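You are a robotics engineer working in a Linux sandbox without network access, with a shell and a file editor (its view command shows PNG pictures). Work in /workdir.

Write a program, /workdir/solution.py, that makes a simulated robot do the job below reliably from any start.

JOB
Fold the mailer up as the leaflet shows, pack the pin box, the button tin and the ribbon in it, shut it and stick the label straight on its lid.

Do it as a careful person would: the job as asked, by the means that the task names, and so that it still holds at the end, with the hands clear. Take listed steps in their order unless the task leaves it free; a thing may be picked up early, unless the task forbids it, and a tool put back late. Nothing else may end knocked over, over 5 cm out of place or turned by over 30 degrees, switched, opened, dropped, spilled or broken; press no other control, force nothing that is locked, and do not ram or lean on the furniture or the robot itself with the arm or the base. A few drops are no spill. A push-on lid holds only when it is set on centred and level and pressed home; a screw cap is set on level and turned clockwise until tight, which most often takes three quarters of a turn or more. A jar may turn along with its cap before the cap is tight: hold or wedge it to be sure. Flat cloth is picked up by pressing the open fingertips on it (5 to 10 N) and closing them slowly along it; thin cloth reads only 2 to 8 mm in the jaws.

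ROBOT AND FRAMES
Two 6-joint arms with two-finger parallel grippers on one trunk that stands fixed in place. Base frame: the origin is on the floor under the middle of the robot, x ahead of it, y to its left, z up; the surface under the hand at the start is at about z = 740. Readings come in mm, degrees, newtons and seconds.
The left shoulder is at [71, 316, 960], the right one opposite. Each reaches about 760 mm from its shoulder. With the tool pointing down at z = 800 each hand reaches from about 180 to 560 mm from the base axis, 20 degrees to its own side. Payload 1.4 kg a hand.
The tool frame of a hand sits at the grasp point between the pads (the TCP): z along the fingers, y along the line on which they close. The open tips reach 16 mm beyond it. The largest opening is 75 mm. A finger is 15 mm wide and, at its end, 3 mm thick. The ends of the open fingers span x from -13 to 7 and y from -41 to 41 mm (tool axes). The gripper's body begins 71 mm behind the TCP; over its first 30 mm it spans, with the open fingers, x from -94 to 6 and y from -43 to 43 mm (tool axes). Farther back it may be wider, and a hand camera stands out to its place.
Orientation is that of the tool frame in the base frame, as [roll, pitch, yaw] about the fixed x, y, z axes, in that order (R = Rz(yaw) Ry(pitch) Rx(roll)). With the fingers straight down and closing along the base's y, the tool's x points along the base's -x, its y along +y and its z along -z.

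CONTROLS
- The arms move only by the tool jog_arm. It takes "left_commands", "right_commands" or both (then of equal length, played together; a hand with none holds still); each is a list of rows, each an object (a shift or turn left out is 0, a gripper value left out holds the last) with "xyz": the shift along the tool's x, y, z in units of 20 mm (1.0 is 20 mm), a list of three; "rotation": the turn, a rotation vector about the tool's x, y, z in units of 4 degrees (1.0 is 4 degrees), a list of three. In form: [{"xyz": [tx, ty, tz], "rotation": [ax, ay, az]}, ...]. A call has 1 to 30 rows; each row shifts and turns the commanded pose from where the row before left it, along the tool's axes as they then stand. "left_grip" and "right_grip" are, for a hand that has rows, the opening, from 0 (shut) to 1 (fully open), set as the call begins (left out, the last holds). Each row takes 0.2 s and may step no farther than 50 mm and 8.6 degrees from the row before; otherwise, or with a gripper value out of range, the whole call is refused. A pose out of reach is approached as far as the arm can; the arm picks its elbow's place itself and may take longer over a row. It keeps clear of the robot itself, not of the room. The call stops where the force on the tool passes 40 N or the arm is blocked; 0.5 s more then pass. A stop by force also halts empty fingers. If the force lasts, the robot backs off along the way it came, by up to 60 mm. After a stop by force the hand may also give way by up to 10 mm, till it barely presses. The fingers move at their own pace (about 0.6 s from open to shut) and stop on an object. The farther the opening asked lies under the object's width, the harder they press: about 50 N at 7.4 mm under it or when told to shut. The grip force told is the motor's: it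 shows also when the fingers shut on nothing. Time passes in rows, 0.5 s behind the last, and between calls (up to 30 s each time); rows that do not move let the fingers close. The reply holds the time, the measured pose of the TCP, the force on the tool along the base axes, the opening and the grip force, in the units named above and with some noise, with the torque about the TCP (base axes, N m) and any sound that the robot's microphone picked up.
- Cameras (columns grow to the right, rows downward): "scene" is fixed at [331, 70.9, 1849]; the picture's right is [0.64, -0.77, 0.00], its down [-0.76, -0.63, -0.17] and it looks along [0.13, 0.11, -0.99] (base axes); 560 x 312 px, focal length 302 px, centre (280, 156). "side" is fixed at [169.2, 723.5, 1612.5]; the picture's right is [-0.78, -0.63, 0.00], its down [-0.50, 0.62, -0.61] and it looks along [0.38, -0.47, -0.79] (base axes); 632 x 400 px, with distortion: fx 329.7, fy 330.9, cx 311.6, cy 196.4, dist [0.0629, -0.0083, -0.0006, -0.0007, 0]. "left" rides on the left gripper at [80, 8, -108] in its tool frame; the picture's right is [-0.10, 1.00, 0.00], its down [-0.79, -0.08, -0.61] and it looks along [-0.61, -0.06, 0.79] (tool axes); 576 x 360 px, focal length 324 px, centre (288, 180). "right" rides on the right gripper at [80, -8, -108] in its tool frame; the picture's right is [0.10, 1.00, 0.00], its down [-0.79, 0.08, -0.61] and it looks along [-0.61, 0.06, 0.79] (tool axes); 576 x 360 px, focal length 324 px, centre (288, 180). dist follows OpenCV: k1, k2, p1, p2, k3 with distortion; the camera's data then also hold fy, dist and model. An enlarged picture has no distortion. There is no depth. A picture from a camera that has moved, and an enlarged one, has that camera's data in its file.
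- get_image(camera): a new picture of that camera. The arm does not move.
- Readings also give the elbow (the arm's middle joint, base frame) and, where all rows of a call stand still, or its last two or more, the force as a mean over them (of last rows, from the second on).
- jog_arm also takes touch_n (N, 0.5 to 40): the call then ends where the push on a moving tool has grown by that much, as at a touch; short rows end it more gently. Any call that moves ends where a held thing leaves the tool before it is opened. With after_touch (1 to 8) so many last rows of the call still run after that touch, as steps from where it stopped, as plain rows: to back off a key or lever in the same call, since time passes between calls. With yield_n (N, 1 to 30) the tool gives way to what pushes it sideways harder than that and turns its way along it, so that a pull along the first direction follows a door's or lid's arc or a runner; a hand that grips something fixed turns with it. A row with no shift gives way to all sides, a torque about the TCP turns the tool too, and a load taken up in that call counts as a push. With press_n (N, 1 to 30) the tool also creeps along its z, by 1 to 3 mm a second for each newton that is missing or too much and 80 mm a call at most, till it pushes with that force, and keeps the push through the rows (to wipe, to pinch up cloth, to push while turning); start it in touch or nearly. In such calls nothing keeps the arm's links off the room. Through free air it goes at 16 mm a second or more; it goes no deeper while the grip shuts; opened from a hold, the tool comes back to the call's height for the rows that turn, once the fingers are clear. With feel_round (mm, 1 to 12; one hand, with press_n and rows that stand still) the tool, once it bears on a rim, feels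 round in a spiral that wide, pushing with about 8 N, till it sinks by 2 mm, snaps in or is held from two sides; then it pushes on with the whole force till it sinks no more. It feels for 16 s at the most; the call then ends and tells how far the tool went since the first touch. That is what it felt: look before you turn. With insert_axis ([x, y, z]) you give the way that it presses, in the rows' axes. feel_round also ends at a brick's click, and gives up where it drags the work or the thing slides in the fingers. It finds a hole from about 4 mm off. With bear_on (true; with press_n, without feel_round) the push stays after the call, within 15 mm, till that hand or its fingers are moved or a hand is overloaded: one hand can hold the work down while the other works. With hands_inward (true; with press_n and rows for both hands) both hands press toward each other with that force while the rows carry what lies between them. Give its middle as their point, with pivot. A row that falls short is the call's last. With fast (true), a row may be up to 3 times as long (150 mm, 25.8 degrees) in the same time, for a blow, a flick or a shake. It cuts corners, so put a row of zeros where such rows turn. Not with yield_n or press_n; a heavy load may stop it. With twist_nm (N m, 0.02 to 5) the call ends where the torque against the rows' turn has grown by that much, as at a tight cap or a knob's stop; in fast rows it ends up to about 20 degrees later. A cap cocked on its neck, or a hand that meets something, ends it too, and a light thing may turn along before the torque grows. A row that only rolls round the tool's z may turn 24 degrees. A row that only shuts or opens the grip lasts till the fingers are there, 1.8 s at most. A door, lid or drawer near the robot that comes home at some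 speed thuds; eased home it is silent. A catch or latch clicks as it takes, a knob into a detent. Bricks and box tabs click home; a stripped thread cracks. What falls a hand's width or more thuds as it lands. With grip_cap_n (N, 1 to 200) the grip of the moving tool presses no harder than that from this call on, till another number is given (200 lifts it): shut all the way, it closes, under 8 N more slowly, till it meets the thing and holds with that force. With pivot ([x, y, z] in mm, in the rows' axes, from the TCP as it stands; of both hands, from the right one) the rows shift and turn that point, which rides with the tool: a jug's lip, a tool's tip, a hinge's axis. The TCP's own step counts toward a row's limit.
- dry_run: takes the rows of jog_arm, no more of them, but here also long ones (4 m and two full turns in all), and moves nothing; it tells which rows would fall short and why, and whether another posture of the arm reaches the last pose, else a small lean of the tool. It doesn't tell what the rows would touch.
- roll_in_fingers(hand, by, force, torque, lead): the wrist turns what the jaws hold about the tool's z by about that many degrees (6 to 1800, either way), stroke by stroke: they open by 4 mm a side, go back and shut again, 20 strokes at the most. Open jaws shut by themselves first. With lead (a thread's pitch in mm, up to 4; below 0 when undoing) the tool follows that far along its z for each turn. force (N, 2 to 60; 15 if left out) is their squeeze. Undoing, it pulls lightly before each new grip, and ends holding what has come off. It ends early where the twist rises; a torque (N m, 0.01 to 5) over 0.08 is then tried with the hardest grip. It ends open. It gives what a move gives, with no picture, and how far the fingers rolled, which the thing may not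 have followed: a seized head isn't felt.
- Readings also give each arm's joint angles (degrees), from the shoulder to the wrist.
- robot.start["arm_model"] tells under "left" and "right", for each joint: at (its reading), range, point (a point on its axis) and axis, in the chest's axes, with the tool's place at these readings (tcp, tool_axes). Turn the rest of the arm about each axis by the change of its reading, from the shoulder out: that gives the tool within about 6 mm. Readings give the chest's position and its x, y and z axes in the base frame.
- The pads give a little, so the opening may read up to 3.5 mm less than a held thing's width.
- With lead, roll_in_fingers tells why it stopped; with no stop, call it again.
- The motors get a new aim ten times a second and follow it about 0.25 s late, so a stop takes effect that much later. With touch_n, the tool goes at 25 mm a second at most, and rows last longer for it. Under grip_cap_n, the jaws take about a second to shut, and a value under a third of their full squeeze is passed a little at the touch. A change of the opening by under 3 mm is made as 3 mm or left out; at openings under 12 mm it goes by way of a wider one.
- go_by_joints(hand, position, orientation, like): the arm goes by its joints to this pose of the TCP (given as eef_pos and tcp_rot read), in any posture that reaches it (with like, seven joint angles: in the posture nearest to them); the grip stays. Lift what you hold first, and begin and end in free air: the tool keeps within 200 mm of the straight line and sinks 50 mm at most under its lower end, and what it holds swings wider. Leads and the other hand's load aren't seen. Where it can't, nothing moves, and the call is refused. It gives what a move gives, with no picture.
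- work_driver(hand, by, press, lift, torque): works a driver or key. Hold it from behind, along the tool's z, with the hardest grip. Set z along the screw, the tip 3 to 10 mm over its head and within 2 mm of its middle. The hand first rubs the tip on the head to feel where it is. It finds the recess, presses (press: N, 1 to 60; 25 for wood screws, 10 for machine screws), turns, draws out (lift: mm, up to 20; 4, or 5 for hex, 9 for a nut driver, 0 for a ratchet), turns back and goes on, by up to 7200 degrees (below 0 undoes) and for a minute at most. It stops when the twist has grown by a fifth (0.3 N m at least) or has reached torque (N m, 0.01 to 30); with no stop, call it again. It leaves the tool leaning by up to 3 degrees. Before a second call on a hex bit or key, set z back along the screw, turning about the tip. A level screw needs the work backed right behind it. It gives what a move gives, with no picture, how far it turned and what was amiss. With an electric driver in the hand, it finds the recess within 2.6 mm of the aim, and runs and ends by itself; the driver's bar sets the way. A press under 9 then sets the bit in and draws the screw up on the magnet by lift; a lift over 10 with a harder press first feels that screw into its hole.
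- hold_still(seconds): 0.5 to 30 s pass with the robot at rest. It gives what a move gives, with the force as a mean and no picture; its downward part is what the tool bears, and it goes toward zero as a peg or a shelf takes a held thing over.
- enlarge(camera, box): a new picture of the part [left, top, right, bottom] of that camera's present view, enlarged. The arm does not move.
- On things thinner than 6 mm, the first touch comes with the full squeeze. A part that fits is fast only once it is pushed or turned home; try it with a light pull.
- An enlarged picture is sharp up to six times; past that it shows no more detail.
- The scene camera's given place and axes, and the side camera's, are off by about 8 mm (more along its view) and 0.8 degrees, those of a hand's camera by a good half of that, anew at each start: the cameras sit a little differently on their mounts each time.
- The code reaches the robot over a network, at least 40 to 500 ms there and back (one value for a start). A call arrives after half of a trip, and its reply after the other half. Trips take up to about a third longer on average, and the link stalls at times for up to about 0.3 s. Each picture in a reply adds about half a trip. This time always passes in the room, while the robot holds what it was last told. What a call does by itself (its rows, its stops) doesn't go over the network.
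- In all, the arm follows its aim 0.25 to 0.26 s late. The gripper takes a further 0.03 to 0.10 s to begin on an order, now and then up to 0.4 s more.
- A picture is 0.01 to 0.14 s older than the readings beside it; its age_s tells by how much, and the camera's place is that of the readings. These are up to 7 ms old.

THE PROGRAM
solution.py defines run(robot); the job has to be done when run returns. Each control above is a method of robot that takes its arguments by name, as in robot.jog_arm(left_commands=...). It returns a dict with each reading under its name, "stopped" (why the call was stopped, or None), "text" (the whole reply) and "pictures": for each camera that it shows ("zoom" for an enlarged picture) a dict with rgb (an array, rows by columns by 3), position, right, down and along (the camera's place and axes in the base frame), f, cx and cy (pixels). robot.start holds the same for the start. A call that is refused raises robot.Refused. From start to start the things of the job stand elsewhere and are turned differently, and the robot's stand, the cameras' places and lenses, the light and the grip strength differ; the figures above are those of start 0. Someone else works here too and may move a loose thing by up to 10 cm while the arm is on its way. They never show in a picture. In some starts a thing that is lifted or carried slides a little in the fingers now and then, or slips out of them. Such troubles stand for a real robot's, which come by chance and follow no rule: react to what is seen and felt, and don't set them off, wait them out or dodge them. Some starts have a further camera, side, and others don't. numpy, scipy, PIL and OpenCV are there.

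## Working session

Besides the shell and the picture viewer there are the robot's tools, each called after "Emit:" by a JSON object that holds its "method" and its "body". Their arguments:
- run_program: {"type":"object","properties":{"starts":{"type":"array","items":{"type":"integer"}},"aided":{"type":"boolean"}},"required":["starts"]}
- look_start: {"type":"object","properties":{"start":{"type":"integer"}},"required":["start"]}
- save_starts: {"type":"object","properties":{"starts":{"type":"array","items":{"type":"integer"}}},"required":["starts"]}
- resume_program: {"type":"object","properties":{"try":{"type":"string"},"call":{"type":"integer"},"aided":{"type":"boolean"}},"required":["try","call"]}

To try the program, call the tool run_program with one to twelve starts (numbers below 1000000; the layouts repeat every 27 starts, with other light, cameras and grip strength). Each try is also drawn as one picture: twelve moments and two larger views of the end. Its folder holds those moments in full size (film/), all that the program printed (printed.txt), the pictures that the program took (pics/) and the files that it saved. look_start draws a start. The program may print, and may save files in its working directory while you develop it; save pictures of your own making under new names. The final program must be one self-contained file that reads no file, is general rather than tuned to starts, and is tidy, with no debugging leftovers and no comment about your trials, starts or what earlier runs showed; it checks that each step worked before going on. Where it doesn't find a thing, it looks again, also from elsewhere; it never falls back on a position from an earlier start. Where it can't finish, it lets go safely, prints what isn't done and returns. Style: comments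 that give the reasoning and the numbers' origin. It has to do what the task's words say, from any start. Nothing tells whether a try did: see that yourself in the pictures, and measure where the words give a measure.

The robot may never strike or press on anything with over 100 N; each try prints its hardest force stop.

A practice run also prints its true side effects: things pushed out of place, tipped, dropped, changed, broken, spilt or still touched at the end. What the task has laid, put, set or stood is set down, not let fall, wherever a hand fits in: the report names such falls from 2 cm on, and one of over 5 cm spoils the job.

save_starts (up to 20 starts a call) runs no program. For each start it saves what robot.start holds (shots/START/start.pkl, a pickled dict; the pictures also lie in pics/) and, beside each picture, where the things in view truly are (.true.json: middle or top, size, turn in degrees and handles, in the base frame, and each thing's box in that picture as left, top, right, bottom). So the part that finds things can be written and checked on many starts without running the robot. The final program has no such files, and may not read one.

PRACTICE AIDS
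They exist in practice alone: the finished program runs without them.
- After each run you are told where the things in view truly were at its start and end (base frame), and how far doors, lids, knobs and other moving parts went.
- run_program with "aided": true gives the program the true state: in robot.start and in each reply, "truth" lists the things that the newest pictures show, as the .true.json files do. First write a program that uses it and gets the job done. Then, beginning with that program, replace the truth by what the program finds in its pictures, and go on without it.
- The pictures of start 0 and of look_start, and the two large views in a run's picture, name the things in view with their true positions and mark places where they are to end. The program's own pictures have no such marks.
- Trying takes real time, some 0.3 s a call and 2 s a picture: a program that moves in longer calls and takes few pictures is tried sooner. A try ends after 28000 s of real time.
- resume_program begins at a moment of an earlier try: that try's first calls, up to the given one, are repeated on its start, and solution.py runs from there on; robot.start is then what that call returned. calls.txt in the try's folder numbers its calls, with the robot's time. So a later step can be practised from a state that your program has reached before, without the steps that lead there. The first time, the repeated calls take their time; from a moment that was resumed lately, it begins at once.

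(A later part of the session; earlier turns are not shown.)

Emit:
{"method": "run_program", "body": {"starts": [2,20,7,8], "aided": true}}

```text
start 2: the program ran to its end; ended at 166 s after 96 calls; force stops 0; side effects: none; picture: runs/078_start2/film.png
truly, at the start (base frame, mm): mailer middle [342.0, -5.0, 741.0], turned -86.0 degrees; pin box middle [394.0, 351.0, 756.0], turned 142.0 degrees; mailer inside top [346.0, -5.0, 743.0], turned -86.0 degrees; button tin middle [448.0, 407.0, 756.0], turned 124.0 degrees; ribbon middle [339.0, 294.0, 756.0], turned 156.0 degrees; label middle [576.0, -270.0, 815.0], turned -113.0 degrees; mailer front wall middle [263.0, -11.0, 741.0], turned to 0.0 degrees (shut 90.0, open 0.0); mailer right front ear middle [273.0, -122.0, 741.0], turned to -0.0 degrees (shut 90.0, open 0.0); mailer right outer wall middle [351.0, -129.0, 741.0], turned to -0.0 degrees (shut 90.0, open 0.0); mailer left front ear middle [256.0, 100.0, 741.0], turned to -0.0 degrees (shut 90.0, open 0.0); mailer back wall middle [422.0, 1.0, 741.0], turned to -0.0 degrees (shut 90.0, open 0.0); mailer right wall top middle [354.0, -162.0, 741.0], turned to -0.0 degrees (shut 90.0, open 0.0); mailer left outer wall middle [333.0, 119.0, 741.0], turned to -0.0 degrees (shut 90.0, open 0.0); mailer right back ear middle [428.0, -110.0, 741.0], turned to 0.0 degrees (shut 90.0, open 0.0); mailer right inner wall middle [356.0, -195.0, 741.0], turned to -0.0 degrees (shut 90.0, open 0.0); mailer left wall top middle [330.0, 153.0, 741.0], turned to -0.0 degrees (shut 90.0, open 0.0)
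truly, at the end (base frame, mm): mailer middle [342.0, -5.0, 741.0], turned -86.0 degrees; pin box middle [394.0, 351.0, 756.0], turned 142.0 degrees; mailer inside top [346.0, -5.0, 743.0], turned -86.0 degrees; button tin middle [448.0, 407.0, 756.0], turned 124.0 degrees; ribbon middle [339.0, 294.0, 756.0], turned 156.0 degrees; label middle [576.0, -270.0, 815.0], turned -113.0 degrees; parts board middle [394.0, 351.0, 744.0], turned 136.0 degrees; mailer right inner wall middle [356.0, -195.0, 741.0], turned to -0.0 degrees (shut 90.0, open 0.0); mailer left inner wall middle [328.0, 185.0, 741.0], turned to -0.0 degrees (shut 90.0, open 0.0); mailer right wall top middle [354.0, -162.0, 741.0], turned to -0.0 degrees (shut 90.0, open 0.0); mailer left wall top middle [330.0, 153.0, 741.0], turned to -0.0 degrees (shut 90.0, open 0.0); mailer right front ear middle [273.0, -122.0, 741.0], turned to -0.0 degrees (shut 90.0, open 0.0); mailer right outer wall middle [351.0, -129.0, 741.0], turned to -0.0 degrees (shut 90.0, open 0.0); mailer left outer wall middle [333.0, 119.0, 741.0], turned to -0.0 degrees (shut 90.0, open 0.0); mailer left front ear middle [256.0, 100.0, 741.0], turned to -0.0 degrees (shut 90.0, open 0.0); mailer right back ear middle [428.0, -110.0, 741.0], turned to 0.0 degrees (shut 90.0, open 0.0)
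truly, parts that move: mailer front wall turns from 90 (shut) to 0 (open) degrees: 0 at the start, 0 to 0 on the way, 0 at the end; mailer right front ear turns from 90 (shut) to 0 (open) degrees: -0 at the start, -0 to -0 on the way, -0 at the end; mailer right outer wall turns from 90 (shut) to 0 (open) degrees: -0 at the start, -0 to -0 on the way, -0 at the end; mailer left front ear turns from 90 (shut) to 0 (open) degrees: -0 at the start, -0 to -0 on the way, -0 at the end; mailer back wall turns from 90 (shut) to 0 (open) degrees: -0 at the start, -0 to -0 on the way, -0 at the end; mailer right wall top turns from 90 (shut) to 0 (open) degrees: -0 at the start, -0 to -0 on the way, -0 at the end; mailer left outer wall turns from 90 (shut) to 0 (open) degrees: -0 at the start, -0 to -0 on the way, -0 at the end; mailer right back ear turns from 90 (shut) to 0 (open) degrees: 0 at the start, 0 to 0 on the way, 0 at the end
blank 1.0
blank 1.0
calibrated True [344.1  -9.2] -85.9 1.27 [[-0.0, 0.3, -1.1, -0.0, -0.7, -0.2, -4.0, -0.3, 2.0, -0.2, -0.2, 0.2], [0.7, -0.6, -0.2, -0.4, 3.3, -0.8, -3.7, 1.5, -8.0, 0.5, 0.0, 0.2]]
scene 0.69 [-1.8 -0.7  1.1] corr [ 1.9 -4.3  0. ] -0.17
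blank 1.0
  (67) label scene 0.89 at [ 577. -275.  815.] by [-0.5  0.   0.7] err [-0.2 -0.2] 0.2
  (70) pin box scene 0.23 at [ 191. -211.  740.] by [-9.3 14.9 80.6] err [-206.5 -558.1] -53.4
  (71) pin box scene 0.29 at [ 202. -125.  740.] by [-1.7  0.3 -0.8] err [-194.9 -471.6] 38.8
  (72) pin box scene 0.15 at [ 201. -157.  740.] by [-5.   8.7 -2.7] err [-196.  -503.3] 37.1
  (76) pin box scene 0.30 at [ 202. -113.  740.] by [  1.2  12.9 -10. ] err [-194.7 -460.1] 37.4
  (77) pin box scene 0.18 at [ 201. -201.  740.] by [ -7.5 -13.2  -6.1] err [-195.6 -547.6] 37.1
  (78) pin box scene 0.25 at [ 190. -215.  740.] by [-12.5  10.  -91.9] err [-207.2 -561.8] -52.7
  (80) pin box left 0.75 at [400. 354. 740.] by [ 0.5 -0.5  1. ] err [2.8 7.5] 0.7
  (82) button tin scene 0.13 at [455. 403. 740.] by [5.  3.9 0. ] err [3.8 0.2] 0.0
  (83) button tin scene 0.00 at [ 116. -804.  740.] by [-29.3 -29.3   0. ] err [ -334.8 -1206. ] 0.0
  (84) button tin scene 0.00 at [ 116. -762.  740.] by [-29.3 -29.3   0. ] err [ -334.8 -1164. ] 0.0
  (88) button tin scene 0.12 at [455. 403. 740.] by [5.  4.2 0. ] err [3.5 0.5] 0.0
  (89) button tin scene 0.00 at [ 116. -804.  740.] by [-29.3 -29.3   0. ] err [ -334.8 -1206. ] 0.0
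  (90) button tin scene 0.00 at [ 116. -762.  740.] by [-29.3 -29.3   0. ] err [ -334.8 -1164. ] 0.0
  (92) button tin left 0.65 at [455. 412. 740.] by [-1.3  0.   0. ] err [3.7 9.1] 0.0
  (94) ribbon scene 0.85 at [345. 290. 740.] by [0.5 0.  0. ] err [2.9 0.1] 0.0
  (95) board scene 0.36 at [398. 346. 740.] by [ 1.8 -4.3 -1.6] err [ 1.3 -0.3] 0.4
SAVED k00 call 96
Done: the mailer is folded, packed, shut and labelled.

start 20: the program ran to its end; ended at 41 s after 20 calls; force stops 0; side effects: none; picture: runs/078_start20/film.png
truly, at the start (base frame, mm): mailer middle [258.0, 156.0, 741.0], turned -104.0 degrees; pin box middle [458.0, 446.0, 756.0], turned 62.0 degrees; mailer inside top [262.0, 155.0, 743.0], turned -104.0 degrees; button tin middle [523.0, 403.0, 756.0], turned 44.0 degrees; ribbon middle [394.0, 489.0, 756.0], turned 76.0 degrees; label middle [415.0, -150.0, 815.0], turned -85.0 degrees; mailer right back ear middle [307.0, 29.0, 741.0], turned to 0.0 degrees (shut 90.0, open 0.0); mailer right outer wall middle [228.0, 36.0, 741.0], turned to -0.0 degrees (shut 90.0, open 0.0); mailer right wall top middle [220.0, 3.0, 741.0], turned to -0.0 degrees (shut 90.0, open 0.0); mailer right inner wall middle [212.0, -29.0, 741.0], turned to -0.0 degrees (shut 90.0, open 0.0); mailer right lid wing middle [385.0, 17.0, 741.0], turned to 0.0 degrees (shut 90.0, open 0.0); mailer back wall middle [335.0, 137.0, 741.0], turned to -0.0 degrees (shut 90.0, open 0.0); mailer lid middle [411.0, 118.0, 741.0], turned to -0.0 degrees (shut 90.0, open 0.0); mailer front wall middle [181.0, 175.0, 741.0], turned to 0.0 degrees (shut 90.0, open 0.0); label feeder middle [458.0, -147.0, 777.0], turned -85.0 degrees; mailer tuck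 flap middle [483.0, 100.0, 741.0], turned to -0.0 degrees (shut 90.0, open 0.0)
truly, at the end (base frame, mm): mailer middle [258.0, 156.0, 741.0], turned -104.0 degrees; pin box middle [458.0, 446.0, 756.0], turned 62.0 degrees; mailer inside top [262.0, 155.0, 743.0], turned -104.0 degrees; button tin middle [523.0, 403.0, 756.0], turned 44.0 degrees; ribbon middle [394.0, 489.0, 756.0], turned 76.0 degrees; label middle [415.0, -150.0, 815.0], turned -85.0 degrees; mailer left inner wall middle [305.0, 341.0, 741.0], turned to -0.0 degrees (shut 90.0, open 0.0); mailer left wall top middle [297.0, 309.0, 741.0], turned to -0.0 degrees (shut 90.0, open 0.0); mailer left outer wall middle [288.0, 277.0, 741.0], turned to -0.0 degrees (shut 90.0, open 0.0); mailer left front ear middle [210.0, 283.0, 741.0], turned to -0.0 degrees (shut 90.0, open 0.0); mailer left back ear middle [361.0, 245.0, 741.0], turned to 0.0 degrees (shut 90.0, open 0.0); mailer front wall middle [181.0, 175.0, 741.0], turned to 0.0 degrees (shut 90.0, open 0.0); mailer left lid wing middle [436.0, 219.0, 741.0], turned to 0.0 degrees (shut 90.0, open 0.0); parts board middle [458.0, 446.0, 744.0], turned 56.0 degrees; mailer back wall middle [335.0, 137.0, 741.0], turned to -0.0 degrees (shut 90.0, open 0.0); label feeder middle [458.0, -147.0, 777.0], turned -85.0 degrees
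truly, parts that move: mailer right back ear turns from 90 (shut) to 0 (open) degrees: 0 at the start, 0 to 0 on the way, 0 at the end; mailer right outer wall turns from 90 (shut) to 0 (open) degrees: -0 at the start, -0 to -0 on the way, -0 at the end; mailer right wall top turns from 90 (shut) to 0 (open) degrees: -0 at the start, -0 to -0 on the way, -0 at the end; mailer right inner wall turns from 90 (shut) to 0 (open) degrees: -0 at the start, -0 to -0 on the way, -0 at the end; mailer right lid wing turns from 90 (shut) to 0 (open) degrees: 0 at the start, 0 to 0 on the way, 0 at the end; mailer back wall turns from 90 (shut) to 0 (open) degrees: -0 at the start, -0 to -0 on the way, -0 at the end; mailer lid turns from 90 (shut) to 0 (open) degrees: -0 at the start, -0 to -0 on the way, -0 at the end; mailer front wall turns from 90 (shut) to 0 (open) degrees: 0 at the start, 0 to 0 on the way, 0 at the end
blank 0.8557377049180328
   (14) left hand out of reach, approached as far as the arm can: row 11 (row 11: the arm would meet the robot's body; short by 3.0 mm and 3.0 degrees)
Stopped: an arm was stopped on its way.
Not done:

start 7: the program ran to its end; ended at 16 s after 7 calls; force stops 0; side effects: none; picture: runs/078_start7/film.png
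truly, at the start (base frame, mm): mailer middle [436.0, 233.0, 741.0], turned -160.0 degrees; pin box middle [369.0, 557.0, 756.0], turned 24.0 degrees; mailer inside top [437.0, 230.0, 743.0], turned -160.0 degrees; button tin middle [392.0, 482.0, 756.0], turned 6.0 degrees; ribbon middle [345.0, 631.0, 756.0], turned 38.0 degrees; label middle [568.0, -115.0, 815.0], turned -82.0 degrees; mailer right front ear middle [305.0, 269.0, 741.0], turned to -0.0 degrees (shut 90.0, open 0.0); mailer right outer wall middle [319.0, 191.0, 741.0], turned to -0.0 degrees (shut 90.0, open 0.0); mailer front wall middle [409.0, 308.0, 741.0], turned to 0.0 degrees (shut 90.0, open 0.0); mailer right lid wing middle [391.0, 50.0, 741.0], turned to 0.0 degrees (shut 90.0, open 0.0); mailer right wall top middle [287.0, 180.0, 741.0], turned to -0.0 degrees (shut 90.0, open 0.0); mailer right inner wall middle [256.0, 169.0, 741.0], turned to -0.0 degrees (shut 90.0, open 0.0); mailer right back ear middle [358.0, 122.0, 741.0], turned to 0.0 degrees (shut 90.0, open 0.0); mailer lid middle [489.0, 85.0, 741.0], turned to -0.0 degrees (shut 90.0, open 0.0); mailer back wall middle [463.0, 158.0, 741.0], turned to -0.0 degrees (shut 90.0, open 0.0); mailer left front ear middle [514.0, 344.0, 741.0], turned to -0.0 degrees (shut 90.0, open 0.0)
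truly, at the end (base frame, mm): mailer middle [436.0, 233.0, 741.0], turned -160.0 degrees; pin box middle [369.0, 557.0, 756.0], turned 24.0 degrees; mailer inside top [437.0, 230.0, 743.0], turned -160.0 degrees; button tin middle [392.0, 482.0, 756.0], turned 6.0 degrees; ribbon middle [345.0, 631.0, 756.0], turned 38.0 degrees; label middle [568.0, -115.0, 815.0], turned -82.0 degrees; mailer right front ear middle [305.0, 269.0, 741.0], turned to -0.0 degrees (shut 90.0, open 0.0); mailer front wall middle [409.0, 308.0, 741.0], turned to 0.0 degrees (shut 90.0, open 0.0); mailer right outer wall middle [319.0, 191.0, 741.0], turned to -0.0 degrees (shut 90.0, open 0.0); parts board middle [369.0, 557.0, 744.0], turned 18.0 degrees; mailer right wall top middle [287.0, 180.0, 741.0], turned to -0.0 degrees (shut 90.0, open 0.0); mailer left front ear middle [514.0, 344.0, 741.0], turned to -0.0 degrees (shut 90.0, open 0.0); mailer right inner wall middle [256.0, 169.0, 741.0], turned to -0.0 degrees (shut 90.0, open 0.0); mailer left outer wall middle [553.0, 275.0, 741.0], turned to -0.0 degrees (shut 90.0, open 0.0); mailer right back ear middle [358.0, 122.0, 741.0], turned to 0.0 degrees (shut 90.0, open 0.0); mailer back wall middle [463.0, 158.0, 741.0], turned to -0.0 degrees (shut 90.0, open 0.0)
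truly, parts that move: mailer right front ear turns from 90 (shut) to 0 (open) degrees: -0 at the start, -0 to -0 on the way, -0 at the end; mailer right outer wall turns from 90 (shut) to 0 (open) degrees: -0 at the start, -0 to -0 on the way, -0 at the end; mailer front wall turns from 90 (shut) to 0 (open) degrees: 0 at the start, 0 to 0 on the way, 0 at the end; mailer right lid wing turns from 90 (shut) to 0 (open) degrees: 0 at the start, 0 to 0 on the way, 0 at the end; mailer right wall top turns from 90 (shut) to 0 (open) degrees: -0 at the start, -0 to -0 on the way, -0 at the end; mailer right inner wall turns from 90 (shut) to 0 (open) degrees: -0 at the start, -0 to -0 on the way, -0 at the end; mailer right back ear turns from 90 (shut) to 0 (open) degrees: 0 at the start, 0 to 0 on the way, 0 at the end; mailer lid turns from 90 (shut) to 0 (open) degrees: -0 at the start, -0 to -0 on the way, -0 at the end
   (2) the right forearm leant on something, up to 17 N
   (2) stopped in row 29 (right hand): the arm was blocked; the commanded pose is now the measured one
Stopped: an arm was stopped on its way.
Not done: 
   (5) the right forearm leant on something, up to 20 N
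   (5) stopped in row 5 (right hand): the arm was blocked (forearm on something outside); the commanded pose is now the measured one

start 8: the program ran to its end; ended at 153 s after 76 calls; force stops 0; side effects: none; picture: runs/078_start8/film.png
truly, at the start (base frame, mm): mailer middle [356.0, 19.0, 741.0], turned -120.0 degrees; pin box middle [529.0, 301.0, 756.0], turned 80.0 degrees; mailer inside top [359.0, 17.0, 743.0], turned -120.0 degrees; button tin middle [604.0, 280.0, 756.0], turned 62.0 degrees; ribbon middle [454.0, 323.0, 756.0], turned 94.0 degrees; label middle [413.0, -328.0, 815.0], turned -117.0 degrees; mailer right front ear middle [232.0, -37.0, 741.0], turned to -0.0 degrees (shut 90.0, open 0.0); mailer right outer wall middle [293.0, -88.0, 741.0], turned to -0.0 degrees (shut 90.0, open 0.0); mailer right wall top middle [276.0, -117.0, 741.0], turned to 0.0 degrees (shut 90.0, open 0.0); mailer right inner wall middle [260.0, -145.0, 741.0], turned to 0.0 degrees (shut 90.0, open 0.0); mailer front wall middle [287.0, 59.0, 741.0], turned to -0.0 degrees (shut 90.0, open 0.0); mailer right back ear middle [367.0, -116.0, 741.0], turned to 0.0 degrees (shut 90.0, open 0.0); mailer back wall middle [425.0, -21.0, 741.0], turned to 0.0 degrees (shut 90.0, open 0.0); mailer left front ear middle [345.0, 155.0, 741.0], turned to -0.0 degrees (shut 90.0, open 0.0); mailer right lid wing middle [439.0, -150.0, 741.0], turned to 0.0 degrees (shut 90.0, open 0.0); mailer lid middle [492.0, -60.0, 741.0], turned to -0.0 degrees (shut 90.0, open 0.0)
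truly, at the end (base frame, mm): mailer middle [356.0, 19.0, 741.0], turned -120.0 degrees; pin box middle [529.0, 301.0, 756.0], turned 80.0 degrees; mailer inside top [359.0, 17.0, 743.0], turned -120.0 degrees; button tin middle [604.0, 280.0, 756.0], turned 62.0 degrees; ribbon middle [454.0, 323.0, 756.0], turned 94.0 degrees; label middle [413.0, -328.0, 815.0], turned -117.0 degrees; label feeder middle [451.0, -348.0, 777.0], turned -117.0 degrees; mailer left front ear middle [345.0, 155.0, 741.0], turned to -0.0 degrees (shut 90.0, open 0.0); mailer right inner wall middle [260.0, -145.0, 741.0], turned to 0.0 degrees (shut 90.0, open 0.0); mailer left inner wall middle [452.0, 184.0, 741.0], turned to -0.0 degrees (shut 90.0, open 0.0); mailer left wall top middle [435.0, 156.0, 741.0], turned to -0.0 degrees (shut 90.0, open 0.0); parts board middle [529.0, 301.0, 744.0], turned 74.0 degrees; mailer right wall top middle [276.0, -117.0, 741.0], turned to 0.0 degrees (shut 90.0, open 0.0); mailer left outer wall middle [418.0, 127.0, 741.0], turned to -0.0 degrees (shut 90.0, open 0.0); mailer right back ear middle [367.0, -116.0, 741.0], turned to 0.0 degrees (shut 90.0, open 0.0); mailer right lid wing middle [439.0, -150.0, 741.0], turned to 0.0 degrees (shut 90.0, open 0.0)
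truly, parts that move: mailer right front ear turns from 90 (shut) to 0 (open) degrees: -0 at the start, -0 to -0 on the way, -0 at the end; mailer right outer wall turns from 90 (shut) to 0 (open) degrees: -0 at the start, -0 to -0 on the way, -0 at the end; mailer right wall top turns from 90 (shut) to 0 (open) degrees: 0 at the start, 0 to 0 on the way, 0 at the end; mailer right inner wall turns from 90 (shut) to 0 (open) degrees: 0 at the start, 0 to 0 on the way, 0 at the end; mailer front wall turns from 90 (shut) to 0 (open) degrees: -0 at the start, -0 to -0 on the way, -0 at the end; mailer right back ear turns from 90 (shut) to 0 (open) degrees: 0 at the start, 0 to 0 on the way, 0 at the end; mailer back wall turns from 90 (shut) to 0 (open) degrees: 0 at the start, 0 to 0 on the way, 0 at the end; mailer left front ear turns from 90 (shut) to 0 (open) degrees: -0 at the start, -0 to -0 on the way, -0 at the end
blank 0.9763948497854077
blank 0.9764957264957265
calibrated True [351.  30.] -118.3 1.56 [[-1.6, -0.5, 0.4, 2.8, 1.8, 1.7, 4.2, -1.1, 8.8, -0.5, -0.2, -0.2], [2.2, -0.7, -0.2, -1.6, 1.0, -1.0, -5.4, -3.5, -1.4, -0.0, 0.3, -0.1]]
scene 0.72 [8.8 1.3 8.5] corr [-5.3 10.4  0. ] 1.94
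blank 0.9696312364425163
  (67) label scene 0.86 at [ 420. -315.  815.] by [0. 0. 0.] err [ 0.3 -0. ] -0.5
  (70) pin box scene 0.76 at [513. 318. 740.] by [0.  0.  3.7] err [-1.4  1.2] -0.1
  (72) button tin scene 0.55 at [590. 298. 740.] by [ 0.  -0.5  0. ] err [-0.6 -0.6] -0.0
  (74) ribbon scene 0.83 at [436. 338. 740.] by [-0.5 -0.5  0. ] err [-2.5  0.8] 0.0
  (75) board scene 0.38 at [514. 318. 740.] by [-0.5  0.7  0. ] err [-0.8  0.9] -0.3
SAVED k00 call 76
Done: the mailer is folded, packed, shut and labelled.
```

```bash
cd /workdir && wc -l src/*.py && cat /tmp/dry_all.txt
```

```text
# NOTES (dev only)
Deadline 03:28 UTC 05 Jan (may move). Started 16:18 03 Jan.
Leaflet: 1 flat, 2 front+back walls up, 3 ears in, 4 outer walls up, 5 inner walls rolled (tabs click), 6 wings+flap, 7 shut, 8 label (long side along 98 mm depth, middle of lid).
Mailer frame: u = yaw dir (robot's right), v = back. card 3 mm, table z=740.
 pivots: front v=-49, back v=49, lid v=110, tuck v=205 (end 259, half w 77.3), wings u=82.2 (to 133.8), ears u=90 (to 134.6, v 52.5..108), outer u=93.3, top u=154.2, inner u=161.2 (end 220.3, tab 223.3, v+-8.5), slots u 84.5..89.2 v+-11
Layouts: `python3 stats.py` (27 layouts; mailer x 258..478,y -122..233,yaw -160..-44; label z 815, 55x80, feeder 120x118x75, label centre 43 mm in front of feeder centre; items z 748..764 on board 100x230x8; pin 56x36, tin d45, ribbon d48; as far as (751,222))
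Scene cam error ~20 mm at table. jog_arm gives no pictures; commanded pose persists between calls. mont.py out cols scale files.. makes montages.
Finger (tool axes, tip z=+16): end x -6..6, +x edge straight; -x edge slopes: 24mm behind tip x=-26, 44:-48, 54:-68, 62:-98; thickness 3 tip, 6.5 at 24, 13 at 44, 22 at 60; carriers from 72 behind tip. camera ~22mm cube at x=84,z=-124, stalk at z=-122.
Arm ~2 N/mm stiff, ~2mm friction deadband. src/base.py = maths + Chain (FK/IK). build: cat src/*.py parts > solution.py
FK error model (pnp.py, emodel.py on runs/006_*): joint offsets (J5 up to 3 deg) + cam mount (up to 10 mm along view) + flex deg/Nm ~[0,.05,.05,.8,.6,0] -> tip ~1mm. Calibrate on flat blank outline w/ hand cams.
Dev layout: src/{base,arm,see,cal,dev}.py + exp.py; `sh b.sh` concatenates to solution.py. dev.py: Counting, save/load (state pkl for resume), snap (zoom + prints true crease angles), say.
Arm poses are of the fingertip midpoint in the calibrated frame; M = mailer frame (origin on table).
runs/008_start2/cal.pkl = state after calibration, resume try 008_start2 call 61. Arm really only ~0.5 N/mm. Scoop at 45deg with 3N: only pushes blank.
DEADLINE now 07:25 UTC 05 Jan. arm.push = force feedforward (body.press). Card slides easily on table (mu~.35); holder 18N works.
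Edge lift WORKS: finger inner face at 15deg from vertical, tip on table, push 4N toward hinge, then raise (friction).
Wrist roll: right hand tool x (camera side) can point +u, -v and diagonals between/around, NOT -u or +v; left mirrored. `python3 dry.py` runs solution.py on a kinematic stand-in (reach check).
   213 src/arm.py
   169 src/base.py
    63 src/box.py
   106 src/cal.py
   103 src/dev.py
    88 src/find.py
   134 src/fit.py
   341 src/fold.py
   130 src/label.py
   146 src/lid.py
    38 src/main.py
   151 src/move.py
   129 src/pack.py
    93 src/plan.py
   219 src/see.py
    61 src/shape.py
   369 src/work.py
  2553 total
1: 68s calls 488 sim 1158s moves 6 tries 26 troubles 4 staged 1 Stopped: could not shut the lid (the right arm cannot reach its work).
0: 89s calls 435 sim 1070s moves 1 tries 26 troubles 0 staged 1 
2: 67s calls 455 sim 1122s moves 4 tries 25 troubles 0 staged 0 
```

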